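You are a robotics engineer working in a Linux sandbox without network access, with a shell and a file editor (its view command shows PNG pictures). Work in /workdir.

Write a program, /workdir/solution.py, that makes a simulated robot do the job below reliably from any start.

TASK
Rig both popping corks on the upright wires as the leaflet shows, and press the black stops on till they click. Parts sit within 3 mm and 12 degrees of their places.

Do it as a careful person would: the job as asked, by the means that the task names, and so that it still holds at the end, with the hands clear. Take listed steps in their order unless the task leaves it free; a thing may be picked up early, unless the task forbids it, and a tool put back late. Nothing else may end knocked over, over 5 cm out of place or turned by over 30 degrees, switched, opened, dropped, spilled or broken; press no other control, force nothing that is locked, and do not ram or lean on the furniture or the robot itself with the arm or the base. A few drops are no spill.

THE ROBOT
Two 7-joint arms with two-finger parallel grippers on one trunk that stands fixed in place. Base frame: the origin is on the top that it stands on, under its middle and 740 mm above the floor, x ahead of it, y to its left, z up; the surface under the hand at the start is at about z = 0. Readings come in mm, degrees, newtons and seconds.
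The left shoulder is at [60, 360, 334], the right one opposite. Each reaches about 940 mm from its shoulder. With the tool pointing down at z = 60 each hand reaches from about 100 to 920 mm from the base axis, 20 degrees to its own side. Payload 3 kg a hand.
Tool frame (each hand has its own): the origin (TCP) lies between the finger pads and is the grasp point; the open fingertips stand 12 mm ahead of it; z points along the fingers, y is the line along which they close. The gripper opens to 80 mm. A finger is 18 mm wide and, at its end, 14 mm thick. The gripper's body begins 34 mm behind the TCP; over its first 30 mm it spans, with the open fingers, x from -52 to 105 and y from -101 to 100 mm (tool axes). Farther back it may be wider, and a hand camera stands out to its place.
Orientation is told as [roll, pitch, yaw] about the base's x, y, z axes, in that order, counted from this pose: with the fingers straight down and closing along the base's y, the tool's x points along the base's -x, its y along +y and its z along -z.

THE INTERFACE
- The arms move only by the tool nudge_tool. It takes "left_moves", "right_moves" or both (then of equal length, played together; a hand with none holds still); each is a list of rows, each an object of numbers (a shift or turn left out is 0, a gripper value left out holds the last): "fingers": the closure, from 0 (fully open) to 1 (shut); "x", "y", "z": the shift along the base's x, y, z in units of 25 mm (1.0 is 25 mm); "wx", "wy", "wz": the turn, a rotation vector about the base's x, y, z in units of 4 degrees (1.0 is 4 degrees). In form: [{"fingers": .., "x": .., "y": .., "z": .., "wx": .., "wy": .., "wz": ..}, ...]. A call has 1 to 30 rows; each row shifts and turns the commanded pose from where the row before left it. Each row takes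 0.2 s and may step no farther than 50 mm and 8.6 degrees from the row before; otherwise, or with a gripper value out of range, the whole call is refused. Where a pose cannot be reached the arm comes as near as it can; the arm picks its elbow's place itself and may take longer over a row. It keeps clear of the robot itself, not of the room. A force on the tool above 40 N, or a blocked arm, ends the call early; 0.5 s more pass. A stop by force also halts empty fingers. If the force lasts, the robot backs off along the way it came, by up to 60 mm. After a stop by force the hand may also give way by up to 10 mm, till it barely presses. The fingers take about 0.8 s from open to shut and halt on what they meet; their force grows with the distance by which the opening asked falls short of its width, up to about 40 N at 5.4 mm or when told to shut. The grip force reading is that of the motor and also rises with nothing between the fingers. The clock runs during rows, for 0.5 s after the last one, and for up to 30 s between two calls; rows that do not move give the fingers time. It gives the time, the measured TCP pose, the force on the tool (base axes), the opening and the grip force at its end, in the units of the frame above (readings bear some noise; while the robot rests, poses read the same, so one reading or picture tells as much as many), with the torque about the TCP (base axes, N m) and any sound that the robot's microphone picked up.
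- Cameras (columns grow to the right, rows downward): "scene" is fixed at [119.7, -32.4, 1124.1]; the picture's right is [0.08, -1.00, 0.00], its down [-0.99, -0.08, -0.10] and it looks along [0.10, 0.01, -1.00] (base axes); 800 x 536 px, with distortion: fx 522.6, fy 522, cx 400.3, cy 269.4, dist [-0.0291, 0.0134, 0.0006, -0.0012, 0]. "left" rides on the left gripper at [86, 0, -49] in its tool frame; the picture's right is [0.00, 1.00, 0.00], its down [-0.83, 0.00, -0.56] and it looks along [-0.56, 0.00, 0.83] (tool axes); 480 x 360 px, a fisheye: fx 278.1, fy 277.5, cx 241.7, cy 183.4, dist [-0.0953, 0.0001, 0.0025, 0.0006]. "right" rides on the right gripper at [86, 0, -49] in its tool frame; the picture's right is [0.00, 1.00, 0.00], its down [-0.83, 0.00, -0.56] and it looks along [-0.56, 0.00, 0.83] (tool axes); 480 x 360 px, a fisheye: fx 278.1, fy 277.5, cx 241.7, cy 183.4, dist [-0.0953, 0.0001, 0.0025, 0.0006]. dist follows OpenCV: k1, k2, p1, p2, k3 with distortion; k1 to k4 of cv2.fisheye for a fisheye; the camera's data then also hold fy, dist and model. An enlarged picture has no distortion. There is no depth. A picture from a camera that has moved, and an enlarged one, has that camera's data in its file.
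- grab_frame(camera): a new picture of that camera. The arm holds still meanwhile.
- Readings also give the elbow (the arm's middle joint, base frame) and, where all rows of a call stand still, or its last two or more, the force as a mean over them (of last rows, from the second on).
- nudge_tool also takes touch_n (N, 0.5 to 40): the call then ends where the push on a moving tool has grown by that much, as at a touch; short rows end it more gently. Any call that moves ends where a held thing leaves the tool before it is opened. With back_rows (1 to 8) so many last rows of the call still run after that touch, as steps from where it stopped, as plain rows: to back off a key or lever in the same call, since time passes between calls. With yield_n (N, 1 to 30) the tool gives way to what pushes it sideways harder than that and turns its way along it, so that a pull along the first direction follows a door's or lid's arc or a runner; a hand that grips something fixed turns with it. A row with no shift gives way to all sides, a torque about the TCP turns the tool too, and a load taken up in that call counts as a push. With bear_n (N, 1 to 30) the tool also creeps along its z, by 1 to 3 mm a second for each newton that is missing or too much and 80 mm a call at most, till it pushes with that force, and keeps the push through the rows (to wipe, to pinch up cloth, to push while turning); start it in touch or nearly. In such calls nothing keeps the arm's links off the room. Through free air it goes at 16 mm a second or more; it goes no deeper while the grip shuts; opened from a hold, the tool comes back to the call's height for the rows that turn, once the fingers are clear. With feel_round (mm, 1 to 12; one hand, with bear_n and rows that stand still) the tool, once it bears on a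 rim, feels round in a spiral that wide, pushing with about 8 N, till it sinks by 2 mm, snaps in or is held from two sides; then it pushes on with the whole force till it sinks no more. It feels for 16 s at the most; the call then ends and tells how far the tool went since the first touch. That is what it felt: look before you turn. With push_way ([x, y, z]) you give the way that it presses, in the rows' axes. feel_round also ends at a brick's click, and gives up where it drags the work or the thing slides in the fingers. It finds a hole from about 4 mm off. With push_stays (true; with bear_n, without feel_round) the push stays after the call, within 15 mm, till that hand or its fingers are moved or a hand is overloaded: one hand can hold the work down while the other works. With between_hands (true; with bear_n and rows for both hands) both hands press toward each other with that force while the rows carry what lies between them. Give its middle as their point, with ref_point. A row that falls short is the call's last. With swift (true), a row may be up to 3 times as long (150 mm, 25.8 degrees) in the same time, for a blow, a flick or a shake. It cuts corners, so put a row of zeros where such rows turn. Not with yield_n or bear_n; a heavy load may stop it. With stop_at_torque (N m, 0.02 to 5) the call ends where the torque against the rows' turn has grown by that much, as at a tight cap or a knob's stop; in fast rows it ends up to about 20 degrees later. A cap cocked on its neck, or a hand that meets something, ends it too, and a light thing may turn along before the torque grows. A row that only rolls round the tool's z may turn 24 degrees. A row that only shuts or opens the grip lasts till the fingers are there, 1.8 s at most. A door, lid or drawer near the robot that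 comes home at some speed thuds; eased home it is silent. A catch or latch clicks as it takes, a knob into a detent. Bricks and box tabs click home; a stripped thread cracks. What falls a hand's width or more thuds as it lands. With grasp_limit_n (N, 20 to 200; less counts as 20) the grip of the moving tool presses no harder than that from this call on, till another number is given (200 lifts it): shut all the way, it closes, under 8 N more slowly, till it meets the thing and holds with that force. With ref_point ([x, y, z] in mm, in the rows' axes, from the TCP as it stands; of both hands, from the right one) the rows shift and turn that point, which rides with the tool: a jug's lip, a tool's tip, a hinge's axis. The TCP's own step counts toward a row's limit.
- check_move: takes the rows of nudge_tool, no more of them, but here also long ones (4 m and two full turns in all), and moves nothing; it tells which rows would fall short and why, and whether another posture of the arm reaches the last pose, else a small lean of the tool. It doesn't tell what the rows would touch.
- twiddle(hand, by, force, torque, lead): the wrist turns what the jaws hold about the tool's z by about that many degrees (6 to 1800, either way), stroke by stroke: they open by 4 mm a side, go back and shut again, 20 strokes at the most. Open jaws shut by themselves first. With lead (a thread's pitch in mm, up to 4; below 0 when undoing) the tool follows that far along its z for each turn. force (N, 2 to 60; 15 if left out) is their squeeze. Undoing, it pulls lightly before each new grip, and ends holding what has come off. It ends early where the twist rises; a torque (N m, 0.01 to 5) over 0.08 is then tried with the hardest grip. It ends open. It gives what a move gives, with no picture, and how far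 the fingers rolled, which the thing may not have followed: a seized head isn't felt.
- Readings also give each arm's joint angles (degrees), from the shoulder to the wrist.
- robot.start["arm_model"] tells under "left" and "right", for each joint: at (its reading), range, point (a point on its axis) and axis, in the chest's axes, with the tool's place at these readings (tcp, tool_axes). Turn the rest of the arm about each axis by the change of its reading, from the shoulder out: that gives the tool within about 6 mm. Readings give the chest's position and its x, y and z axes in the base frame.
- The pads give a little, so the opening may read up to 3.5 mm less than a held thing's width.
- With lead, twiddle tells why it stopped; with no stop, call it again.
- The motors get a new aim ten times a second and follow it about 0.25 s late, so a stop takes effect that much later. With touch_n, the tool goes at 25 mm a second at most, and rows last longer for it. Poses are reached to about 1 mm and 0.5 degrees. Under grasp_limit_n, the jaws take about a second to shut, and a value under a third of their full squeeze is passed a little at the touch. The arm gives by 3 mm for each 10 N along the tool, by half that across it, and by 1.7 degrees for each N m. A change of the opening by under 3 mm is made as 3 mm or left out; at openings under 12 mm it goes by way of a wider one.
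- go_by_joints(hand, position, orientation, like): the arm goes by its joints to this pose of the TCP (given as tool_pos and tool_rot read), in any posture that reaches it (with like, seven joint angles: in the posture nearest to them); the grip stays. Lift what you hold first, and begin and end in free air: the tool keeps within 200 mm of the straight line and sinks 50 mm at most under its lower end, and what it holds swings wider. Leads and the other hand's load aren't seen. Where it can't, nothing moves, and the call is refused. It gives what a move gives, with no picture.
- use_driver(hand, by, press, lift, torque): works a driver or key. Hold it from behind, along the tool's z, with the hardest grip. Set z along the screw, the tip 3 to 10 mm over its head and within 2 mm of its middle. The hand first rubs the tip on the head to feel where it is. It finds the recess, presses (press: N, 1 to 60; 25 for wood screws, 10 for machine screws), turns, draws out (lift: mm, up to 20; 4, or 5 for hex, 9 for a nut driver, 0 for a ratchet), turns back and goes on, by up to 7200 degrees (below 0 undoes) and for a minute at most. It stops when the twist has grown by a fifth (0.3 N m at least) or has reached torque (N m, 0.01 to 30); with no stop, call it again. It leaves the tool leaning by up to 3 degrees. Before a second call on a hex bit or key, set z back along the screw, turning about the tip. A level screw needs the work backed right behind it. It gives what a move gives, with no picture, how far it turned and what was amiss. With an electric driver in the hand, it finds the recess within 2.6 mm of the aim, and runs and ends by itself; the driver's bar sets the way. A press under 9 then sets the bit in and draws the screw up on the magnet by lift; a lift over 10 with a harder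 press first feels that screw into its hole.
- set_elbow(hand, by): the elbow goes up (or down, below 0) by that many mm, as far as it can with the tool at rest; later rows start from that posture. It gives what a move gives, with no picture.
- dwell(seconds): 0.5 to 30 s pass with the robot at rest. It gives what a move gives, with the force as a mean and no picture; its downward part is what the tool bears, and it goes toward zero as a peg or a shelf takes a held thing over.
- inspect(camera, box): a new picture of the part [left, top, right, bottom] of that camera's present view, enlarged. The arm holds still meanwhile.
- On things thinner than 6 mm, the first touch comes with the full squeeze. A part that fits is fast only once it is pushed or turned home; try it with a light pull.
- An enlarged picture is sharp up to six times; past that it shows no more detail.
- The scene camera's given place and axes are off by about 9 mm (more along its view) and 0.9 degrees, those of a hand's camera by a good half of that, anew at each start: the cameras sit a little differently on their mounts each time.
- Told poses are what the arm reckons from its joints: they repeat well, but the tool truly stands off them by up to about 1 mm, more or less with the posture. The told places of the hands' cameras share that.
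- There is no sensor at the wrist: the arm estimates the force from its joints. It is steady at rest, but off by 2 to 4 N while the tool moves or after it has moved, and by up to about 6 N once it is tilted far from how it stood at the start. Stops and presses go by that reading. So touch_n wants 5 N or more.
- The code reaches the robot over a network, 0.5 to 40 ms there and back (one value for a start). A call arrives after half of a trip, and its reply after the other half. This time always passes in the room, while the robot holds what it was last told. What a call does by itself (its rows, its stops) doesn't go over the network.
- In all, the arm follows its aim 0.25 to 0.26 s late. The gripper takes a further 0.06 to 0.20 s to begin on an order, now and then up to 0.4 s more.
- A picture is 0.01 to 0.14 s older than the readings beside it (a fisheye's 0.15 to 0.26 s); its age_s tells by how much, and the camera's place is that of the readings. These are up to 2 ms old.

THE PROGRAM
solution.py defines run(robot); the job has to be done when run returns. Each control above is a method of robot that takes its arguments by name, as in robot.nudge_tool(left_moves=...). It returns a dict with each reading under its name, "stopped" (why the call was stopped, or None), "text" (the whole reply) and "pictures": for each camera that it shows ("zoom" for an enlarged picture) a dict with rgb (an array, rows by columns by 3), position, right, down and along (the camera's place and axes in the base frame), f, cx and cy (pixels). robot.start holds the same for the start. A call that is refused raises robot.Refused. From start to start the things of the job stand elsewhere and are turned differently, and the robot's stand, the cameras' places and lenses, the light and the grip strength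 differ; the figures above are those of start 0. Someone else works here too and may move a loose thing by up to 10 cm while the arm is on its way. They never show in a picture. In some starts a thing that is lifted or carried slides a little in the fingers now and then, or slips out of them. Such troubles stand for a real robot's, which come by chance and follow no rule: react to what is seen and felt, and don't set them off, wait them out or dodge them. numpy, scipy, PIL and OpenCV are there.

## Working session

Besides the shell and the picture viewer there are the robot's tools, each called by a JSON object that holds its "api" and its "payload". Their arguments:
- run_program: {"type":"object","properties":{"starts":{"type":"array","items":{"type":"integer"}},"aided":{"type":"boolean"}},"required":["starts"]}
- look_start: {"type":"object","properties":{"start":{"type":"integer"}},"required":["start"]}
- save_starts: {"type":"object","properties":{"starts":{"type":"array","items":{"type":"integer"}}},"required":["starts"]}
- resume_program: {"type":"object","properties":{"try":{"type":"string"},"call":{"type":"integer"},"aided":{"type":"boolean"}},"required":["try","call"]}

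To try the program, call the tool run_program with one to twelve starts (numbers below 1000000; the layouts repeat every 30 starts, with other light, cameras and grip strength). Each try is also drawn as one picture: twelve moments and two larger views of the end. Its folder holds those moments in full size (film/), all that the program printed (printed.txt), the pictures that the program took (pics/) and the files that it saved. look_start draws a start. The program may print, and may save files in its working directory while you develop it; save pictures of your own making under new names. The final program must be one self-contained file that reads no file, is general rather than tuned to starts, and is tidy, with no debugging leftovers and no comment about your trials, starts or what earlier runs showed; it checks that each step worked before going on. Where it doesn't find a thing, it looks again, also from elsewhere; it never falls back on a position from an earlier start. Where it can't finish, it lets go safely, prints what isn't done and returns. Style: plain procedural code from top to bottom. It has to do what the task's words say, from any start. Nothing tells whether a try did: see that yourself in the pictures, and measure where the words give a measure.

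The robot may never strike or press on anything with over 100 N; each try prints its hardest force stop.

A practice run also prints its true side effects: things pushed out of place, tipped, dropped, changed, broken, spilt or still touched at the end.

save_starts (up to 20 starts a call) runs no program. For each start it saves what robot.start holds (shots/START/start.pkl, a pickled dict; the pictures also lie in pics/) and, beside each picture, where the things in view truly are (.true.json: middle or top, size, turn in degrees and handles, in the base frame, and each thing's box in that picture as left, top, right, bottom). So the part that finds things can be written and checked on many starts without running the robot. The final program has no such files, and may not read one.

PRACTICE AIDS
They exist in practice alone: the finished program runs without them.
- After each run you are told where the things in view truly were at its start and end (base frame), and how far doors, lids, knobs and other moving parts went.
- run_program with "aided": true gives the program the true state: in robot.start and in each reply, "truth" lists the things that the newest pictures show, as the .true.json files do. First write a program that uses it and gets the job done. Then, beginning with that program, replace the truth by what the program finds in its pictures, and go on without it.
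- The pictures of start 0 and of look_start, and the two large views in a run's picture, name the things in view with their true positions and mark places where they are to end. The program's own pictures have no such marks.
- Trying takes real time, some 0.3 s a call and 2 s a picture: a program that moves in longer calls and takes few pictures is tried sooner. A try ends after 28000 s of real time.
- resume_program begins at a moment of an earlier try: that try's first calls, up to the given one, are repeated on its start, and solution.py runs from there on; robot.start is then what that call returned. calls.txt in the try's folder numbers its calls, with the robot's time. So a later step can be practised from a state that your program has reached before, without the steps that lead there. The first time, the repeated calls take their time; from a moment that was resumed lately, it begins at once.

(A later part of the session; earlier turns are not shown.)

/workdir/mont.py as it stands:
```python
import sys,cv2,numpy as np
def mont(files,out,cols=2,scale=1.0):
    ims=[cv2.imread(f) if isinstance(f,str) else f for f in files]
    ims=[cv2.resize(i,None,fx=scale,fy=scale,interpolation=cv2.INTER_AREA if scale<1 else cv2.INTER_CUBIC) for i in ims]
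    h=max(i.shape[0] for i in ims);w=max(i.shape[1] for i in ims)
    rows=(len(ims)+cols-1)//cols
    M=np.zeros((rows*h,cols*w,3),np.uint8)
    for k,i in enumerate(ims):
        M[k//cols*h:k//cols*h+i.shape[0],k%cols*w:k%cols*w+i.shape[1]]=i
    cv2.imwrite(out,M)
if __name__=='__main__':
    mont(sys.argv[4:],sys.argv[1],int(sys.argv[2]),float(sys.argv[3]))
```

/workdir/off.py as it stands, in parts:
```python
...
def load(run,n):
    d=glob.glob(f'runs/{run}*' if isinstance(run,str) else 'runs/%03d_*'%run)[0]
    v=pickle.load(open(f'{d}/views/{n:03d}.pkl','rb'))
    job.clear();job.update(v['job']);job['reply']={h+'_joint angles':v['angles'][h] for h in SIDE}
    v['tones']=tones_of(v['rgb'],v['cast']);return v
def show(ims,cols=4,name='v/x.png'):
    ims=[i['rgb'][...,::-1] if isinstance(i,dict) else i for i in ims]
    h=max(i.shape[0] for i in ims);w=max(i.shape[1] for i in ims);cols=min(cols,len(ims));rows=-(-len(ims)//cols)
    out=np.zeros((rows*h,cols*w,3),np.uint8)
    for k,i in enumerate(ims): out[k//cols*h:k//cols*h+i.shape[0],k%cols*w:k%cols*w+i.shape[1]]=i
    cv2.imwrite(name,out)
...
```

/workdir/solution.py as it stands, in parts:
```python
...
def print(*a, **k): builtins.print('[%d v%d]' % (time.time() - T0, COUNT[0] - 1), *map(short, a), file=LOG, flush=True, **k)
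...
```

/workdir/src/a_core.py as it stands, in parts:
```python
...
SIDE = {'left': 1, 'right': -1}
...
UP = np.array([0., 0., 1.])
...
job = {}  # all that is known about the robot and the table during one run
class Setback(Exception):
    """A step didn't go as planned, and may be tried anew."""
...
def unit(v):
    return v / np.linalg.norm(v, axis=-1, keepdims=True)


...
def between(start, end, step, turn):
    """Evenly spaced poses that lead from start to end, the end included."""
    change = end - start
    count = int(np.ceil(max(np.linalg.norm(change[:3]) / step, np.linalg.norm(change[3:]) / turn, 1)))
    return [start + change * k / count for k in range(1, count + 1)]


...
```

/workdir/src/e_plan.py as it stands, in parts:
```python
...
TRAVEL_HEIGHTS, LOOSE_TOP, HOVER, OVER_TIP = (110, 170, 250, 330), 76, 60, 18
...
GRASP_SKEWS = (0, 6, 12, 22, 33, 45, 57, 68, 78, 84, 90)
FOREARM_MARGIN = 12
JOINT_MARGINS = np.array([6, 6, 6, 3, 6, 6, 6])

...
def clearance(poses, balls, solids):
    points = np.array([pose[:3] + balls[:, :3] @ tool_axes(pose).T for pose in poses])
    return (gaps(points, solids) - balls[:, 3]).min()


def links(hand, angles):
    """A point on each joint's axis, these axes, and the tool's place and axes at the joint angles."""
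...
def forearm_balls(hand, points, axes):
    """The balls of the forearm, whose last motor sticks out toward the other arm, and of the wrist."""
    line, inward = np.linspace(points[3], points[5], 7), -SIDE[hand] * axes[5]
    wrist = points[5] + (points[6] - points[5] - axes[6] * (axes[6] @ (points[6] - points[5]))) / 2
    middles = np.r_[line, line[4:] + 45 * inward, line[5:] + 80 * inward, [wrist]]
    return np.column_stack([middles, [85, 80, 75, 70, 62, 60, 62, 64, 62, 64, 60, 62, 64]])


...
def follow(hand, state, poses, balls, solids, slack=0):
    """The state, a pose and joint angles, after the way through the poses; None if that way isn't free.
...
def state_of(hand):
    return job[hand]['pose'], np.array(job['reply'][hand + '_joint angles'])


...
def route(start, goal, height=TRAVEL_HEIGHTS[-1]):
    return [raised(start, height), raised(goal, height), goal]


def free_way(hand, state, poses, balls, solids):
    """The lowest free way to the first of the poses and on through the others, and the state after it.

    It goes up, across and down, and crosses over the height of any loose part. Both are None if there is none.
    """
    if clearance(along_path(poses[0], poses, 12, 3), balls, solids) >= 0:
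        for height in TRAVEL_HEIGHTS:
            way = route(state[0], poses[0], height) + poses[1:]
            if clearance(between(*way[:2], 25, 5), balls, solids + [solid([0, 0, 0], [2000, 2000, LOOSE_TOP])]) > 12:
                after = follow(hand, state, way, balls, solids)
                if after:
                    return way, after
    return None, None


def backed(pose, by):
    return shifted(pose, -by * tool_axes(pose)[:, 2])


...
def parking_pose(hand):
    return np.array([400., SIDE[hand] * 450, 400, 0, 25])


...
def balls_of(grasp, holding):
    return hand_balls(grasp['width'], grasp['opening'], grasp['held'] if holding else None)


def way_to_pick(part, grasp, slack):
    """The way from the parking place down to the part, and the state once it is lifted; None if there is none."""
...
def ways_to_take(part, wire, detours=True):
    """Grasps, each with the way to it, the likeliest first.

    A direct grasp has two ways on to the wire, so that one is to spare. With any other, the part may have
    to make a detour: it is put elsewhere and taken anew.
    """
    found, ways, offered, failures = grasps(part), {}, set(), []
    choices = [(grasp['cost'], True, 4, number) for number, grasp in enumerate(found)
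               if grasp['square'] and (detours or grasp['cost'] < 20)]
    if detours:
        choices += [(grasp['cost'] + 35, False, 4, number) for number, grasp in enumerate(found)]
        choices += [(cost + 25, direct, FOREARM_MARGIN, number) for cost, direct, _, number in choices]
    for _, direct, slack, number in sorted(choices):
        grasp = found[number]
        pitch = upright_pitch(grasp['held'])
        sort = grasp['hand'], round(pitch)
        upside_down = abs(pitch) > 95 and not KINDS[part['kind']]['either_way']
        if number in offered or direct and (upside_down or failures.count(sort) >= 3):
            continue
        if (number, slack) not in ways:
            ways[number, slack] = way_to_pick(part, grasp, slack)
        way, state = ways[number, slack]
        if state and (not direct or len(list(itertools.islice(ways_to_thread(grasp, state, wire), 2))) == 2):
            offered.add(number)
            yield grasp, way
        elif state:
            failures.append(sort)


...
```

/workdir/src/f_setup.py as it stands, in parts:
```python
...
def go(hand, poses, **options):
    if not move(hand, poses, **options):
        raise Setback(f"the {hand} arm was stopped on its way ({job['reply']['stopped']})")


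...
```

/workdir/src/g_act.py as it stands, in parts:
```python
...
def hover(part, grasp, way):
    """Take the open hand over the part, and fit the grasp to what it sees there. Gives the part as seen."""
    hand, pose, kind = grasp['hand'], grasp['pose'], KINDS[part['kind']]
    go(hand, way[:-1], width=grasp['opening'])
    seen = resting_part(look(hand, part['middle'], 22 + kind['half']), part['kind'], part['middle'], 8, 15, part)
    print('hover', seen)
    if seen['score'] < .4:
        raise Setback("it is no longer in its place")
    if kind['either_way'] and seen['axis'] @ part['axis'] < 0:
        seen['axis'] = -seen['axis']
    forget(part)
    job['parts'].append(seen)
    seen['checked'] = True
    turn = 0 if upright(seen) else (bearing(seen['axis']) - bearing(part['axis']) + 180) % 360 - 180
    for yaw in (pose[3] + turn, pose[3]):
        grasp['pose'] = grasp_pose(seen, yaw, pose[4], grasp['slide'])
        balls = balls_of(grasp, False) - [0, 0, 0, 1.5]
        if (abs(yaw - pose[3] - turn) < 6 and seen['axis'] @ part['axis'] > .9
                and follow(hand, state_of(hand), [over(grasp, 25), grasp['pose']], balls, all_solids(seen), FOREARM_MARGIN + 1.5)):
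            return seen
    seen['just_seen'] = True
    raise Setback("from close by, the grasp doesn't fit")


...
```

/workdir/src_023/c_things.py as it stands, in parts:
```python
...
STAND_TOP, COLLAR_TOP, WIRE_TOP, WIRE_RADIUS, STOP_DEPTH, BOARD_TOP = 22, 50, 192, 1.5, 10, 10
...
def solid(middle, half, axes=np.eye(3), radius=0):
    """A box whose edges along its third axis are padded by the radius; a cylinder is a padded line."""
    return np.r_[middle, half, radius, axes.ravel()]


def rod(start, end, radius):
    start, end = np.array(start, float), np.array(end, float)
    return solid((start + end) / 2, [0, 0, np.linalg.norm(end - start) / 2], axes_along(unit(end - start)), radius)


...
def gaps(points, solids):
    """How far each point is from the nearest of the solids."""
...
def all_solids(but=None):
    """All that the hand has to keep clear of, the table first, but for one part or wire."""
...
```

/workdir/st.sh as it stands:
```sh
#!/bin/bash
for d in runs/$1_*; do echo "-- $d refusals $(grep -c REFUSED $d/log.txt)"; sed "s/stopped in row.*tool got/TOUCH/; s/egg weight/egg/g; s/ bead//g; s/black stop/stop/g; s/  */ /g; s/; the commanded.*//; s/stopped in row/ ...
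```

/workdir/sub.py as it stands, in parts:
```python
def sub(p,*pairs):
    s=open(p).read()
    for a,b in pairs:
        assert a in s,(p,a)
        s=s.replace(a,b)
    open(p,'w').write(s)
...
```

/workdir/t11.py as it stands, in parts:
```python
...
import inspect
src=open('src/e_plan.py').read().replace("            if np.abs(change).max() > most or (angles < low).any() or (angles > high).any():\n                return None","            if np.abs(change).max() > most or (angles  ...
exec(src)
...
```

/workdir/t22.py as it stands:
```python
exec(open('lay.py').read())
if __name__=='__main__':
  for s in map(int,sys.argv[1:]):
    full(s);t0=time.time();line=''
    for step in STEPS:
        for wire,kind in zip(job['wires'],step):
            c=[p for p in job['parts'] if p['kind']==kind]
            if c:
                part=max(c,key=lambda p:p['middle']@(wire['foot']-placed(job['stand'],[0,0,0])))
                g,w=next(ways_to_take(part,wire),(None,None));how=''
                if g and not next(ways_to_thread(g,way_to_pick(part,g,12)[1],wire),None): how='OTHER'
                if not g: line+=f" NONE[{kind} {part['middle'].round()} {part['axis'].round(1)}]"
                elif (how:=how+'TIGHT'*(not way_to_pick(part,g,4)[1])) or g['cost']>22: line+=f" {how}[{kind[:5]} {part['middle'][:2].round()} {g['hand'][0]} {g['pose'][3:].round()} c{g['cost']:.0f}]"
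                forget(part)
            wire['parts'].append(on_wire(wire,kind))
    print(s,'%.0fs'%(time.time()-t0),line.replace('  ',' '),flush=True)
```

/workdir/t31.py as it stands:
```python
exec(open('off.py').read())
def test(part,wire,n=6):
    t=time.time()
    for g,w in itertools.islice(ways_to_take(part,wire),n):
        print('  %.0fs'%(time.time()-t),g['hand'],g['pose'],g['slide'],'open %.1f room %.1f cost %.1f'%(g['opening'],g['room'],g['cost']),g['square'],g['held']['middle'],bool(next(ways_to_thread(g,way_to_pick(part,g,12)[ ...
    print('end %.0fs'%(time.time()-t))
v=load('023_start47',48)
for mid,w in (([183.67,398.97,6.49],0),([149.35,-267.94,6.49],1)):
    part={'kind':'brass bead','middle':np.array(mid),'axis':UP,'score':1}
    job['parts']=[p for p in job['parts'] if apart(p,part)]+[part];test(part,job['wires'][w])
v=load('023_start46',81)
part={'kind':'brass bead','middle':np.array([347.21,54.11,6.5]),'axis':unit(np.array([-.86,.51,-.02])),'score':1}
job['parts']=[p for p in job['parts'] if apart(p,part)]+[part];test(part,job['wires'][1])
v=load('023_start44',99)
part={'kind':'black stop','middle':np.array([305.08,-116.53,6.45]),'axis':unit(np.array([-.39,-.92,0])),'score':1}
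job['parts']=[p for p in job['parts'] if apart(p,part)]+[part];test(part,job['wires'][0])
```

{"api": "resume_program", "payload": {"try": "026_start44", "call": 222}}

```text
start 44: the program ran to its end; ended at 277 s after 12 calls; force stops 0; side effects: none; picture: runs/028_start44/film.png
truly, at the start (base frame, mm): egg weight middle [474.0, -91.0, 11.0], turned -4.0 degrees; brass bead middle [226.0, -121.0, 7.0], turned 129.0 degrees; orange popping cork middle [338.0, -383.0, 43.0], turned -32.0 degrees; red bead middle [207.0, -179.0, 7.0], turned -81.0 degrees; egg weight middle [258.0, 185.0, 11.0], turned 172.0 degrees; brass bead middle [522.0, -188.0, 7.0], turned -154.0 degrees; green popping cork middle [433.0, 130.0, 43.0], turned 145.0 degrees; blue bead middle [149.0, 33.0, 7.0], turned -109.0 degrees; line stop middle [217.0, -278.0, 7.0], turned 59.0 degrees; line stop middle [306.0, -117.0, 7.0], turned -114.0 degrees; bead peg board middle [416.0, -374.0, 9.0], turned -104.0 degrees; cork leaflet middle [653.0, -124.0, 133.0], turned -90.0 degrees
truly, at the end (base frame, mm): egg weight middle [390.0, -160.0, 61.0], turned -9.0 degrees; brass bead middle [390.0, -60.0, 79.0], turned 122.0 degrees; orange popping cork middle [338.0, -383.0, 43.0], turned -32.0 degrees; red bead middle [207.0, -179.0, 7.0], turned -81.0 degrees; egg weight middle [390.0, -60.0, 61.0], turned 179.0 degrees; brass bead middle [522.0, -188.0, 7.0], turned -154.0 degrees; green popping cork middle [433.0, 130.0, 43.0], turned 145.0 degrees; blue bead middle [149.0, 33.0, 7.0], turned -109.0 degrees; line stop middle [217.0, -278.0, 7.0], turned 59.0 degrees; line stop middle [306.0, -117.0, 7.0], turned -114.0 degrees; cork leaflet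 middle [653.0, -124.0, 133.0], turned -90.0 degrees; bead peg board middle [416.0, -374.0, 9.0], turned -104.0 degrees; cork peg board middle [403.0, 105.0, 9.0], turned -82.0 degrees
```

```bash
cd /workdir; cat src/*.py > solution.py; sed 's/  */ /g' runs/028_start44/log.txt | cut -c1-230; ls runs/028_start44 runs/028_start44/film; python - <<'EOF'
exec(open('off.py').read())
v=load('028_start44',0);im=cv2.imread(sorted(glob.glob('runs/028_start44/film/*'))[-1]);print(im.shape)
show([v['rgb'][...,::-1],cv2.resize(im,None,fx=480/im.shape[0],fy=480/im.shape[0])],2)
EOF
```

```text
[190 v-1] settled [-5.17 -1.41 23.9 ] (-0.90 -1.60 1.20) (0.23 0.03 0.11) (19.60 25.10 -3.60 143.30 -28.70 -0.50 34.90) None None
[191 v-1] 20 [-2.77 -1.61 19.8 ] (-1.00 -1.60 1.00) (0.19 -0.04 0.14) (19.70 26.00 -3.80 142.70 -28.70 -0.80 34.90) None None
[192 v-1] 15 [-2.07 -1.81 14.7 ] (-1.30 -2.10 2.00) (0.22 -0.11 0.17) (20.20 27.00 -4.40 142.30 -28.80 -1.50 35.00) None None
[192 v-1] 10 [-0.77 -2.01 10.1 ] (-1.40 -1.70 1.20) (0.30 -0.06 0.25) (20.60 28.00 -4.80 141.80 -28.80 -2.00 35.10) None None
[193 v-1] 7 [-0.87 -1.31 8.7 ] (-0.90 -2.50 1.20) (0.35 0.02 0.32) (20.70 28.20 -4.90 141.60 -28.70 -2.10 35.20) stopped in row 2 (right hand): the arm was blocked; the commanded pose is now the measured one None
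[193 v-1] 4 [-0.97 -1.01 5.4 ] (-1.30 -3.30 0.80) (0.44 -0.02 0.15) (21.20 28.80 -5.30 141.40 -28.70 -2.40 35.30) stopped in row 2 (right hand): the arm was blocked; the commanded pose is now the measured one None
[194 v-1] 2 [-1.07 -0.51 3.6 ] (-1.90 -3.10 0.90) (0.40 -0.12 0.25) (21.50 29.10 -5.50 141.30 -28.70 -2.70 35.40) stopped in row 3 (right hand): the arm was blocked; the commanded pose is now the measured one None
[194 v-1] 0 [-1.37 -1.01 1.3 ] (-1.70 -3.30 0.50) (0.40 -0.09 0.21) (21.50 29.50 -5.60 141.10 -28.80 -2.90 35.30) stopped in row 3 (right hand): the arm was blocked (forearm on something outside); the commanded pose is now the mea
runs/028_start44:
calls.txt
film
film.png
log.txt
pics
printed.txt
solution.py
views

runs/028_start44/film:
00_0s.png
01_18s.png
02_35s.png
03_52s.png
04_72s.png
05_96s.png
06_116s.png
07_138s.png
08_169s.png
09_203s.png
10_247s.png
11_277s.png
(400, 640, 3)
```

View /workdir/v/x.png

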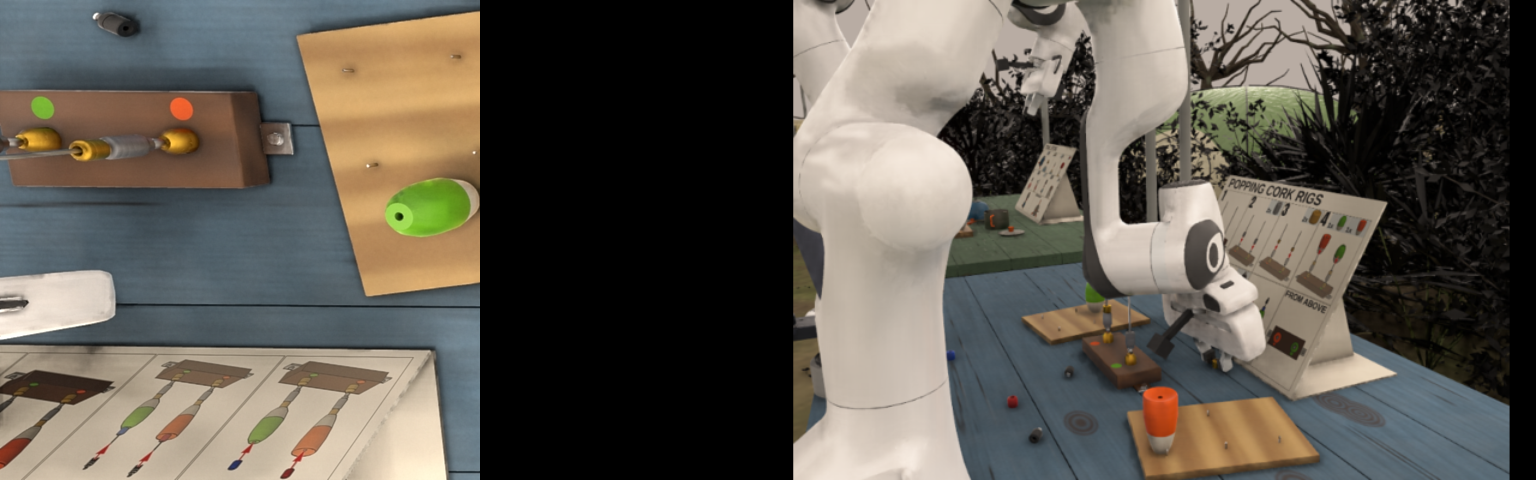

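```bash
cd /workdir; cat > t35.py <<'EOF'
exec(open('off.py').read())
v=load('026_start44',57);hand='right'
def rep(a):
    p,ax,place,fr=links(hand,np.array(a));fb=forearm_balls(hand,p,ax)
    print(np.array(a),place,'wrist',p[5])
    for w in job['wires']:
        tip=w['foot']+WIRE_TOP*UP;f=unit(p[5]-p[3]);f=ax[4]*np.sign(ax[4]@f);inw=-SIDE[hand]*ax[5];R=np.array([f,inw,np.cross(f,inw)])
        print('   tip in forearm frame',R@(tip-p[5]),(gaps(fb[:,:3],[rod(w['foot'],tip,3)])-fb[:,3]).round(1)[5:])
rep([20.7,28.2,-4.9,141.6,-28.7,-2.1,35.2]);rep([21.5,29.5,-5.6,141.1,-28.8,-2.9,35.3])
pose=np.array([521.47,-188.39,14.9,10,-12]);far=[solid([0,0,-5000],[1,1,1])]
st=follow(hand,(parking_pose(hand),job[hand]['rest']),route(parking_pose(hand),backed(pose,60),110)+[pose],np.zeros((1,4)),far,1000);rep(st[1])
st=follow(hand,state_of(hand),[pose],np.zeros((1,4)),far,1000);rep(st[1]);print(state_of(hand),job[hand]['rest'])
EOF
python t35.py
```

```text
[ 20.7  28.2  -4.9 141.6 -28.7  -2.1  35.2] [ 520.9  -189.88   23.86] wrist [ 417.72 -260.08  210.99]
   tip in forearm frame [ 15.88 163.76 120.03] [157.5 138.7 163.  126.1 102.6 109.8  82.2 114.4]
   tip in forearm frame [14.68 93.24 49.14] [ 69.7  41.5  98.5  43.9   3.5  37.8 -12.   27.9]
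[ 21.5  29.5  -5.6 141.1 -28.8  -2.9  35.3] [ 520.53 -189.08   16.75] wrist [ 418.01 -259.69  204.09]
   tip in forearm frame [  7.29 161.97 121.79] [154.3 137.8 157.9 122.8 102.  106.6  82.  113. ]
   tip in forearm frame [ 7.13 91.96 50.39] [ 65.   40.1  92.2  38.6   2.3  32.6 -12.7  25.7]
[ 18.74  30.05  -4.44 139.49 -39.09  -1.83  44.33] [ 521.47 -188.39   14.91] wrist [ 429.13 -267.01  204.33]
   tip in forearm frame [  6.75 155.42 143.81] [161.7 146.9 166.1 133.2 114.4 119.7  97.5 117.9]
   tip in forearm frame [ 5.75 96.74 62.84] [71.8 50.5 95.9 45.7 14.6 39.3  0.3 31.9]
[ 21.35  29.89  -5.51 140.62 -29.64  -2.67  36.61] [ 521.47 -188.39   14.9 ] wrist [ 420.16 -259.43  202.73]
   tip in forearm frame [  5.62 161.48 122.52] [153.6 137.8 156.9 122.2 102.1 106.1  82.2 112.8]
   tip in forearm frame [ 5.42 92.46 50.16] [ 64.1  40.3  90.6  37.4   2.3  31.1 -13.   26. ]
(array([ 509.02, -190.36,   73.59,   10.  ,  -12.  ]), array([ 14.8,  18.1,   1.5, 146.4, -26.9,   3.7,  32.6])) [-13.9 -20.7   1.8 127.9  -4.4  97.2 -12. ]
```

```bash
cd /workdir; cat > /tmp/e4.py <<'EOF'
from sub import sub, cut
sub('src/e_plan.py',
("FOREARM_MARGIN = 12\n","MOST_SLACK = 8  # the forearm's balls have a margin of 12\n"),
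("""            if clearance(between(*way[:2], 25, 5), balls, solids + [solid([0, 0, 0], [2000, 2000, LOOSE_TOP])]) > 12:
                after = follow(hand, state, way, balls, solids)
                if after:
                    return way, after
""","""            if clearance(between(*way[:2], 25, 5), balls, solids + [solid([0, 0, 0], [2000, 2000, LOOSE_TOP])]) > 12:
                after = state
                for leg, slack in ((way[:1], MOST_SLACK), (way[1:2], -8), (way[2:], 0)):
                    after = after and follow(hand, after, leg, balls, solids, slack)
                if after:
                    return way, after
"""),
("(cost + 25, direct, FOREARM_MARGIN, number)","(cost + 25, direct, MOST_SLACK, number)"),
("(grasp['cost'], True, 4, number)","(grasp['cost'], True, 0, number)"),
("(grasp['cost'] + 35, False, 4, number)","(grasp['cost'] + 35, False, 0, number)"))
sub('src/g_act.py',
("all_solids(seen), FOREARM_MARGIN + 1.5)","all_solids(seen), MOST_SLACK + 1)"),
("""    go(hand, way[:-1], width=grasp['opening'])
""","""    go(hand, way[:2], width=grasp['opening'])
    if not follow(hand, state_of(hand), way[2:], balls_of(grasp, False), all_solids(part), MOST_SLACK + 1):
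        raise Setback("as the arm stands now, it would touch something")
    go(hand, way[2:-1])
"""))
sub('t22.py',("way_to_pick(part,g,4)","way_to_pick(part,g,0)"))
EOF
PYTHONPATH=. python /tmp/e4.py; export OMP_NUM_THREADS=1; sed -i 's/n=6/n=2/' t31.py; timeout 100 python t31.py | cut -c1-140; (timeout 470 python t22.py $(seq 0 14) > /tmp/a.txt 2>&1 & timeout 470 python t22.py $(seq 15 29) > /tmp/b.txt 2>&1; wait); cat /tmp/a.txt /tmp/b.txt | sed 's/  */ /g' | cut -c1-250
```

```text
  2s left [185.55 398.29  16.02 -20.    46.  ] 2 open 24.7 room 5.6 cost 9.0 True [-5.46  0.    8.06] True
  2s left [185.48 398.12  16.02 -25.    46.  ] 2 open 24.7 room 5.6 cost 9.1 True [-5.46 -0.    8.06] True
end 2s
  5s left [ 149.35 -267.94   15.95  -95.    -25.  ] 0 open 24.7 room 6.2 cost 25.9 True [4.   0.   8.57] True
  6s left [ 149.35 -267.94   15.95 -100.    -25.  ] 0 open 24.7 room 6.2 cost 26.1 True [4.   0.   8.57] True
end 6s
  1s left [ 342.71   53.93   14.31 -177.67    7.  ] 4.5 open 27.5 room 2.1 cost 64.6 False [ 3.52 -0.    8.3 ] False
  1s right [342.71  53.93  14.9    2.33 -12.  ] -4.5 open 27.5 room 1.8 cost 67.6 False [-2.65 -0.    9.15] False
end 1s
  3s right [ 305.08 -116.53   15.95  -28.97  -25.  ] 0 open 30.6 room 6.2 cost 18.9 False [4.02 0.   8.61] False
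  3s left [ 305.08 -116.53   14.9   -22.97  -12.  ] 0 open 29.7 room 6.0 cost 20.0 False [1.76 0.   8.27] False
end 3s
0 16s OTHER[black [ 520. -141.] r [ 87. -25.] c-3]
1 13s 
2 14s TIGHT[red b [498. -41.] l [-210. 14.] c44]
3 16s OTHER[black [459. -30.] r [212. -25.] c6]
4 20s 
5 15s 
6 9s OTHER[black [274. 124.] l [ 48. -25.] c4]
7 13s 
8 14s [green [441. 76.] r [202. -12.] c40] OTHER[black [ 458. -100.] r [-35. 21.] c19]
9 11s [black [ 395. -152.] r [136. 0.] c35]
10 7s OTHER[black [213. -35.] l [ 36. -12.] c7]
11 12s OTHER[black [403. 55.] l [-177. -25.] c18]
12 26s 
13 10s OTHER[egg w [448. 289.] l [27. 0.] c10] [black [424. -79.] r [71. 0.] c31]
14 12s OTHER[black [ 306. -117.] r [-30. -25.] c18]
15 26s OTHER[orang [480. -8.] r [27. 21.] c8]
16 14s 
17 15s 
18 22s [brass [385. 61.] l [ 0. 14.] c35] [black [165. 34.] r [263. -25.] c39] OTHER[black [ 209. -272.] r [ 0. 40.] c10]
19 11s 
20 14s 
21 11s [blue [422. 40.] l [-128. -12.] c32] OTHER[black [473. -56.] r [130. -25.] c6]
22 10s OTHER[black [ 413. -209.] r [ 6. 14.] c9]
23 15s 
24 11s 
25 15s 
26 11s OTHER[black [468. -36.] l [-133. -25.] c6]
27 12s 
28 12s [green [522. 272.] l [97. 54.] c35]
29 12s OTHER[black [ 182. -247.] r [26. 40.] c24]
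```

```bash
cd /workdir; cat src/*.py > solution.py; cat runs/02[1236]*/log.txt | grep ' sits ' | awk '{k=$4; s=$6; if(!(k in m)) m[k]=""; m[k]=m[k]" "s} END{for(k in m) print k,m[k]}' | while read k r; do echo $k $(echo $r | tr ' ' '\n' | sort -n | head -14); done; echo; cat runs/02[1236]*/log.txt | grep ' hover ' | sed 's/.*hover {//; s/ \[.*\]//; s/}//' | awk '{k=$1; s=$3; m[k]=m[k]" "s} END{for(k in m) print k,m[k]}' | while read k r; do echo $k $(echo $r | tr ' ' '\n' | sort -n | head -14); done
```

```text
orange -0.05 -0.05 -0.05 1.10 1.10 1.11 1.11 1.12 1.12 1.12 1.12 1.13 1.13 1.13
red 0.06 0.06 0.07 0.96 0.96 0.97 0.98 0.98 0.98 0.98 0.99 0.99 0.99 0.99
egg 0.91 0.92 0.92 0.93 0.94 0.94 0.94 0.94 0.94 0.94 0.94 0.95 0.95 0.95
black 0.04 0.10 0.10 0.66 0.70 0.74 0.78 0.78 0.79 0.80 0.80 0.80 0.80 0.80
blue 0.03 0.05 0.06 0.98 0.99 1.00 1.00 1.00 1.00 1.01 1.01 1.01 1.01 1.01
green 1.11 1.15 1.16 1.16 1.17 1.17 1.17 1.17 1.18 1.18 1.19 1.19 1.19 1.19
brass 0.02 0.05 0.06 0.09 0.09 0.09 0.09 0.10 0.10 0.10 0.10 0.11 1.06 1.07

orange 0.04 0.94 0.95 1.14 1.14 1.19 1.20 1.23 1.24 1.25 1.25 1.26 1.26 1.27
red 0.00 0.05 1.05 1.10 1.16 1.16 1.17 1.17 1.17 1.19 1.20 1.21 1.21 1.21
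egg 0.00 0.00 0.06 0.06 0.70 0.71 0.73 0.74 0.80 0.80 0.82 0.82 0.82 0.83
black -0.02 0.46 0.59 0.62 0.64 0.65 0.67 0.67 0.68 0.70 0.71 0.71 0.71 0.73
blue 1.07 1.09 1.10 1.12 1.14 1.14 1.16 1.19 1.19 1.19 1.19 1.19 1.19 1.19
green 0.00 0.59 0.70 0.97 0.98 0.99 1.00 1.01 1.01 1.02 1.02 1.03 1.04 1.04
brass 0.00 0.00 1.01 1.12 1.13 1.13 1.13 1.13 1.13 1.13 1.14 1.14 1.14 1.14
```

{"api": "run_program", "payload": {"starts": [58,59,60,61,62,64,66,78], "aided": true}}

```text
start 58: the program ran to its end; ended at 701 s after 498 calls; force stops 0; side effects: none; picture: runs/029_start58/film.png
truly, at the start (base frame, mm): egg weight middle [472.0, 355.0, 11.0], turned 47.0 degrees; brass bead middle [196.0, -266.0, 7.0], turned 88.0 degrees; orange popping cork middle [338.0, -19.0, 33.0], turned 154.0 degrees; red bead middle [468.0, 43.0, 7.0], turned -130.0 degrees; egg weight middle [328.0, 56.0, 11.0], turned -139.0 degrees; brass bead middle [491.0, -58.0, 7.0], turned 49.0 degrees; green popping cork middle [522.0, 272.0, 18.0], turned 91.0 degrees; blue bead middle [347.0, 247.0, 17.0], turned -117.0 degrees; line stop middle [494.0, -110.0, 7.0], turned -19.0 degrees; line stop middle [444.0, -398.0, 7.0], turned 177.0 degrees; cork leaflet middle [660.0, 80.0, 133.0], turned -93.0 degrees; cork peg board middle [380.0, 225.0, 9.0], turned -90.0 degrees
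truly, at the end (base frame, mm): egg weight middle [390.0, 39.0, 61.0], turned 52.0 degrees; brass bead middle [390.0, -60.0, 79.0], turned 84.0 degrees; orange popping cork middle [391.0, 40.0, 118.0], turned 4.0 degrees; red bead middle [390.0, 41.0, 158.0], turned -111.0 degrees; egg weight middle [390.0, -60.0, 61.0], turned -101.0 degrees; brass bead middle [390.0, 40.0, 79.0], turned 38.0 degrees; green popping cork middle [390.0, -60.0, 118.0], turned 179.0 degrees; blue bead middle [390.0, -59.0, 158.0], turned -114.0 degrees; line stop middle [390.0, 40.0, 193.0], turned -16.0 degrees; line stop middle [390.0, -60.0, 193.0], turned -47.0 degrees; bead peg board middle [380.0, -245.0, 9.0], turned -90.0 degrees

start 59: the program ran to its end; ended at 23 s after 24 calls; force stops 0; side effects: none; picture: runs/029_start59/film.png
truly, at the start (base frame, mm): egg weight middle [230.0, 143.0, 11.0], turned 14.0 degrees; brass bead middle [178.0, 128.0, 7.0], turned 37.0 degrees; orange popping cork middle [225.0, 33.0, 33.0], turned 126.0 degrees; red bead middle [218.0, -298.0, 7.0], turned -138.0 degrees; egg weight middle [415.0, -56.0, 11.0], turned -168.0 degrees; brass bead middle [475.0, 223.0, 7.0], turned -117.0 degrees; green popping cork middle [315.0, 380.0, 33.0], turned 38.0 degrees; blue bead middle [394.0, 122.0, 6.0], turned -45.0 degrees; line stop middle [182.0, -247.0, 7.0], turned -166.0 degrees; line stop middle [272.0, -22.0, 7.0], turned -121.0 degrees; cork leaflet middle [643.0, 140.0, 133.0], turned -90.0 degrees; cork peg board middle [352.0, 244.0, 9.0], turned -90.0 degrees
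truly, at the end (base frame, mm): egg weight middle [230.0, 143.0, 11.0], turned 14.0 degrees; brass bead middle [178.0, 128.0, 7.0], turned 37.0 degrees; orange popping cork middle [225.0, 33.0, 33.0], turned 126.0 degrees; red bead middle [218.0, -298.0, 7.0], turned -138.0 degrees; egg weight middle [415.0, -56.0, 11.0], turned -168.0 degrees; brass bead middle [475.0, 223.0, 7.0], turned -117.0 degrees; green popping cork middle [315.0, 380.0, 33.0], turned 38.0 degrees; blue bead middle [394.0, 122.0, 6.0], turned -45.0 degrees; line stop middle [182.0, -247.0, 7.0], turned -166.0 degrees; line stop middle [272.0, -22.0, 7.0], turned -121.0 degrees; cork peg board middle [352.0, 244.0, 9.0], turned -90.0 degrees

start 60: the program ran to its end; ended at 692 s after 496 calls; force stops 0; side effects: none; picture: runs/029_start60/film.png
truly, at the start (base frame, mm): egg weight middle [254.0, 246.0, 11.0], turned -106.0 degrees; brass bead middle [362.0, -431.0, 7.0], turned 117.0 degrees; orange popping cork middle [546.0, -227.0, 33.0], turned 45.0 degrees; red bead middle [165.0, -229.0, 7.0], turned 94.0 degrees; egg weight middle [514.0, 166.0, 11.0], turned 99.0 degrees; brass bead middle [330.0, -109.0, 7.0], turned -175.0 degrees; green popping cork middle [137.0, 75.0, 33.0], turned 79.0 degrees; blue bead middle [205.0, 235.0, 7.0], turned 49.0 degrees; line stop middle [249.0, 18.0, 7.0], turned 19.0 degrees; line stop middle [520.0, -141.0, 7.0], turned 87.0 degrees; cork leaflet middle [669.0, 81.0, 133.0], turned -85.0 degrees; cork peg board middle [380.0, 225.0, 9.0], turned -90.0 degrees
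truly, at the end (base frame, mm): egg weight middle [390.0, 40.0, 61.0], turned -100.0 degrees; brass bead middle [390.0, -59.0, 79.0], turned 150.0 degrees; orange popping cork middle [389.0, 40.0, 118.0], turned 43.0 degrees; red bead middle [390.0, 40.0, 158.0], turned 82.0 degrees; egg weight middle [390.0, -59.0, 61.0], turned 97.0 degrees; brass bead middle [390.0, 40.0, 79.0], turned -166.0 degrees; green popping cork middle [390.0, -60.0, 118.0], turned 88.0 degrees; blue bead middle [390.0, -60.0, 158.0], turned 51.0 degrees; line stop middle [390.0, 40.0, 193.0], turned 60.0 degrees; line stop middle [390.0, -60.0, 193.0], turned -109.0 degrees; bead peg board middle [380.0, -245.0, 9.0], turned -90.0 degrees

start 61: the program ran to its end; ended at 685 s after 502 calls; force stops 0; side effects: none; picture: runs/029_start61/film.png
truly, at the start (base frame, mm): egg weight middle [225.0, -130.0, 11.0], turned 177.0 degrees; brass bead middle [483.0, -407.0, 7.0], turned -21.0 degrees; orange popping cork middle [403.0, -2.0, 33.0], turned 47.0 degrees; red bead middle [473.0, -227.0, 7.0], turned -68.0 degrees; egg weight middle [429.0, -96.0, 11.0], turned -145.0 degrees; brass bead middle [244.0, 4.0, 7.0], turned 60.0 degrees; green popping cork middle [184.0, 117.0, 33.0], turned 139.0 degrees; blue bead middle [190.0, 229.0, 7.0], turned 59.0 degrees; line stop middle [409.0, -165.0, 7.0], turned -44.0 degrees; line stop middle [205.0, -84.0, 7.0], turned -103.0 degrees; cork leaflet middle [613.0, -120.0, 133.0], turned -88.0 degrees; bead peg board middle [330.0, -295.0, 9.0], turned -90.0 degrees
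truly, at the end (base frame, mm): egg weight middle [340.0, -10.0, 61.0], turned 174.0 degrees; brass bead middle [340.0, -110.0, 79.0], turned 13.0 degrees; orange popping cork middle [341.0, -10.0, 118.0], turned 53.0 degrees; red bead middle [340.0, -10.0, 158.0], turned -72.0 degrees; egg weight middle [339.0, -110.0, 61.0], turned -162.0 degrees; brass bead middle [340.0, -9.0, 79.0], turned 55.0 degrees; green popping cork middle [339.0, -110.0, 118.0], turned 144.0 degrees; blue bead middle [340.0, -111.0, 158.0], turned 80.0 degrees; line stop middle [340.0, -110.0, 193.0], turned 15.0 degrees; line stop middle [340.0, -10.0, 193.0], turned 89.0 degrees; bead peg board middle [330.0, -295.0, 9.0], turned -90.0 degrees

start 62: the program ran to its end; ended at 41 s after 44 calls; force stops 0; side effects: none; picture: runs/029_start62/film.png
truly, at the start (base frame, mm): egg weight middle [456.0, -82.0, 11.0], turned -60.0 degrees; brass bead middle [449.0, -175.0, 7.0], turned 8.0 degrees; orange popping cork middle [236.0, -201.0, 43.0], turned -34.0 degrees; red bead middle [498.0, -41.0, 7.0], turned -103.0 degrees; egg weight middle [383.0, 180.0, 21.0], turned 109.0 degrees; brass bead middle [305.0, -62.0, 7.0], turned -69.0 degrees; green popping cork middle [350.0, 341.0, 33.0], turned -111.0 degrees; blue bead middle [434.0, 173.0, 17.0], turned -82.0 degrees; line stop middle [291.0, -400.0, 7.0], turned 13.0 degrees; line stop middle [452.0, -418.0, 7.0], turned -114.0 degrees; cork leaflet middle [657.0, -193.0, 133.0], turned -80.0 degrees; bead peg board middle [320.0, -271.0, 9.0], turned -91.0 degrees; cork peg board middle [473.0, 159.0, 9.0], turned -91.0 degrees
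truly, at the end (base frame, mm): egg weight middle [456.0, -82.0, 11.0], turned -60.0 degrees; brass bead middle [449.0, -175.0, 7.0], turned 8.0 degrees; orange popping cork middle [236.0, -201.0, 43.0], turned -34.0 degrees; red bead middle [498.0, -41.0, 7.0], turned -103.0 degrees; egg weight middle [383.0, 180.0, 21.0], turned 109.0 degrees; brass bead middle [305.0, -62.0, 7.0], turned -69.0 degrees; green popping cork middle [350.0, 341.0, 33.0], turned -111.0 degrees; blue bead middle [434.0, 173.0, 17.0], turned -82.0 degrees; line stop middle [291.0, -400.0, 7.0], turned 13.0 degrees; line stop middle [452.0, -418.0, 7.0], turned -114.0 degrees; bead peg board middle [320.0, -271.0, 9.0], turned -91.0 degrees

start 64: the program ran to its end; ended at 668 s after 494 calls; force stops 0; side effects: none; picture: runs/029_start64/film.png
truly, at the start (base frame, mm): egg weight middle [210.0, 235.0, 21.0], turned -63.0 degrees; brass bead middle [191.0, -111.0, 7.0], turned -106.0 degrees; orange popping cork middle [475.0, -274.0, 43.0], turned 90.0 degrees; red bead middle [175.0, -260.0, 7.0], turned -173.0 degrees; egg weight middle [468.0, -17.0, 11.0], turned -121.0 degrees; brass bead middle [321.0, 154.0, 17.0], turned -3.0 degrees; green popping cork middle [441.0, 196.0, 33.0], turned 37.0 degrees; blue bead middle [258.0, 146.0, 17.0], turned 55.0 degrees; line stop middle [458.0, -324.0, 17.0], turned -112.0 degrees; line stop middle [201.0, -341.0, 7.0], turned -7.0 degrees; cork leaflet middle [617.0, -17.0, 133.0], turned -95.0 degrees; bead peg board middle [384.0, -272.0, 9.0], turned -89.0 degrees
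truly, at the end (base frame, mm): egg weight middle [391.0, -10.0, 61.0], turned -55.0 degrees; brass bead middle [390.0, -111.0, 79.0], turned -108.0 degrees; orange popping cork middle [390.0, -11.0, 118.0], turned 85.0 degrees; red bead middle [390.0, -10.0, 158.0], turned 179.0 degrees; egg weight middle [390.0, -111.0, 61.0], turned -76.0 degrees; brass bead middle [391.0, -10.0, 79.0], turned 8.0 degrees; green popping cork middle [390.0, -110.0, 118.0], turned 5.0 degrees; blue bead middle [390.0, -110.0, 158.0], turned 75.0 degrees; line stop middle [390.0, -10.0, 193.0], turned -112.0 degrees; line stop middle [390.0, -110.0, 193.0], turned 136.0 degrees; bead peg board middle [387.0, -273.0, 9.0], turned -89.0 degrees

start 66: the program ran to its end; ended at 856 s after 677 calls; force stops 0; side effects: none; picture: runs/029_start66/film.png
truly, at the start (base frame, mm): egg weight middle [339.0, 204.0, 21.0], turned -111.0 degrees; brass bead middle [114.0, -80.0, 7.0], turned -144.0 degrees; orange popping cork middle [442.0, -8.0, 33.0], turned 100.0 degrees; red bead middle [504.0, -209.0, 7.0], turned 167.0 degrees; egg weight middle [227.0, -81.0, 11.0], turned -47.0 degrees; brass bead middle [481.0, -65.0, 7.0], turned 95.0 degrees; green popping cork middle [399.0, 387.0, 33.0], turned -166.0 degrees; blue bead middle [280.0, 73.0, 7.0], turned -110.0 degrees; line stop middle [274.0, 124.0, 7.0], turned 54.0 degrees; line stop middle [432.0, -333.0, 7.0], turned 141.0 degrees; cork leaflet middle [624.0, 83.0, 133.0], turned -96.0 degrees; bead peg board middle [330.0, -195.0, 9.0], turned -90.0 degrees; cork peg board middle [356.0, 245.0, 9.0], turned -94.0 degrees
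truly, at the end (base frame, mm): egg weight middle [341.0, 90.0, 61.0], turned -127.0 degrees; brass bead middle [341.0, -10.0, 79.0], turned -143.0 degrees; orange popping cork middle [341.0, 90.0, 118.0], turned 97.0 degrees; red bead middle [340.0, 90.0, 158.0], turned -161.0 degrees; egg weight middle [341.0, -10.0, 61.0], turned -7.0 degrees; brass bead middle [340.0, 90.0, 79.0], turned 130.0 degrees; green popping cork middle [339.0, -10.0, 118.0], turned -159.0 degrees; blue bead middle [340.0, -10.0, 158.0], turned -136.0 degrees; line stop middle [340.0, 90.0, 193.0], turned 156.0 degrees; line stop middle [340.0, -10.0, 193.0], turned -70.0 degrees; cork peg board middle [356.0, 245.0, 9.0], turned -94.0 degrees

start 78: the program ran to its end; ended at 853 s after 578 calls; force stops 0; side effects: none; picture: runs/029_start78/film.png
truly, at the start (base frame, mm): egg weight middle [202.0, 23.0, 11.0], turned 128.0 degrees; brass bead middle [132.0, 3.0, 7.0], turned 163.0 degrees; orange popping cork middle [83.0, -16.0, 33.0], turned -107.0 degrees; red bead middle [222.0, -86.0, 7.0], turned 7.0 degrees; egg weight middle [325.0, 268.0, 21.0], turned 30.0 degrees; brass bead middle [385.0, 61.0, 7.0], turned 173.0 degrees; green popping cork middle [260.0, 155.0, 33.0], turned 64.0 degrees; blue bead middle [152.0, 147.0, 7.0], turned 28.0 degrees; line stop middle [209.0, -272.0, 17.0], turned -180.0 degrees; line stop middle [165.0, 34.0, 7.0], turned 83.0 degrees; cork leaflet middle [522.0, 39.0, 133.0], turned -88.0 degrees
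truly, at the end (base frame, mm): egg weight middle [290.0, -10.0, 61.0], turned 136.0 degrees; brass bead middle [290.0, -10.0, 79.0], turned 131.0 degrees; orange popping cork middle [289.0, 90.0, 118.0], turned -25.0 degrees; red bead middle [290.0, 90.0, 158.0], turned 78.0 degrees; egg weight middle [290.0, 90.0, 61.0], turned 36.0 degrees; brass bead middle [289.0, 90.0, 79.0], turned -10.0 degrees; green popping cork middle [289.0, -10.0, 118.0], turned 4.0 degrees; blue bead middle [291.0, -10.0, 158.0], turned 97.0 degrees; line stop middle [290.0, -10.0, 193.0], turned -86.0 degrees; line stop middle [290.0, 90.0, 193.0], turned 4.0 degrees; cork peg board middle [257.0, 313.0, 9.0], turned -64.0 degrees
```

```bash
cd /workdir; cut -c1-150 runs/029_start59/log.txt | head -8; cut -c1-150 runs/029_start62/log.txt | head -10;  grep -h pads runs/029_start{58,60,61,64,66,78}/log.txt runs/02[36]*/log.txt | awk '{printf "%s ",$5}'; echo; ./st.sh 029 | grep -v "Look\|lacks\|Giving"; python - <<'EOF'
exec(open('off.py').read())
show([load('029_start59',0),load('029_start59',1),load('029_start62',2),load('029_start62',3),load('029_start60',0),load('029_start60',1)],3)
EOF
```

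```text
[8 v1] pads left 0.12 [-5.26  3.96  9.17]
[8 v1] Looking around: the left camera didn't make out its fingers.
[13 v3] pads left 0.15 [0.15 2.85 4.99]
[13 v3] Looking around: the left camera didn't make out its fingers.
[19 v5] pads left 0.14 [-5.77  4.07  9.39]
[19 v5] Looking around: the left camera didn't make out its fingers.
[19 v5] Giving up: the things on the table couldn't be made out.
[19 v5] The wire by the orange dot still lacks: egg weight, brass bead, orange cork, red bead, black stop.
[8 v1] pads left 0.77 [-1.82 -3.44  5.33]
[14 v3] pads right 0.18 [ 9.22 -2.8  -6.76]
[14 v3] Looking around: the right camera didn't make out its fingers.
[19 v5] pads left 0.80 [-1.93 -3.45  5.34]
[24 v7] pads right 0.30 [13.81  8.52 -4.92]
[24 v7] Looking around: the right camera didn't make out its fingers.
[32 v9] pads left 0.78 [-1.88 -3.42  5.36]
[37 v11] pads right 0.16 [ 6.91 -5.09 -5.44]
[37 v11] Looking around: the right camera didn't make out its fingers.
[37 v11] Giving up: the things on the table couldn't be made out.
0.70 0.77 0.80 0.80 0.80 0.76 0.82 0.81 0.76 0.77 0.78 0.75 0.84 0.78 0.81 0.80 0.82 0.81 0.79 0.82 0.78 0.78 0.83 0.73 0.82 0.80 0.79 0.77 0.81 0.78 0.80 0.80 0.78 0.77 0.81 0.82 0.82 0.77 0.81 0.81 0.77 0.74 0.70 0.77 
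-- runs/029_start58 refusals 0
[659 v110] END 700.50
-- runs/029_start59 refusals 0
[19 v5] END 22.90
-- runs/029_start60 refusals 0
[645 v110] END 691.70
-- runs/029_start61 refusals 0
[114 v33] The egg: it slipped out of the fingers.
[635 v115] END 684.70
-- runs/029_start62 refusals 0
[37 v11] END 41.10
-- runs/029_start64 refusals 0
[307 v66] still (0.56 [ -8.01 16.88 160.35]) slid (0.92 [ -7.09 15.62 159.73]) SLID
[506 v96] The stop: as the arm stands now, it would touch something.
[623 v112] END 667.90
-- runs/029_start66 refusals 0
[447 v82] The red: it slipped out of the fingers.
[618 v123] The stop: it has to be taken anew to reach the wire.
[623 v124] set down [240. 80. 16.64 45. -25. ] 170.00
[724 v135] The stop: it slipped out of the fingers.
[818 v161] END 856.40
-- runs/029_start78 refusals 0
   miss [361 v69] lower [ 0.22 -0.28 192.96] True (-0.50 -0.10 -0.10) None
[616 v105] The stop: it has to be taken anew to reach the wire.
[626 v105] set down [400. 360. 16.48 90. -25. ] 170.00
[740 v117] The stop: it has to be taken anew to reach the wire.
[744 v118] set down [ 160. -120. 17.15 0. 40. ] 110.00
[814 v126] END 853.10
```

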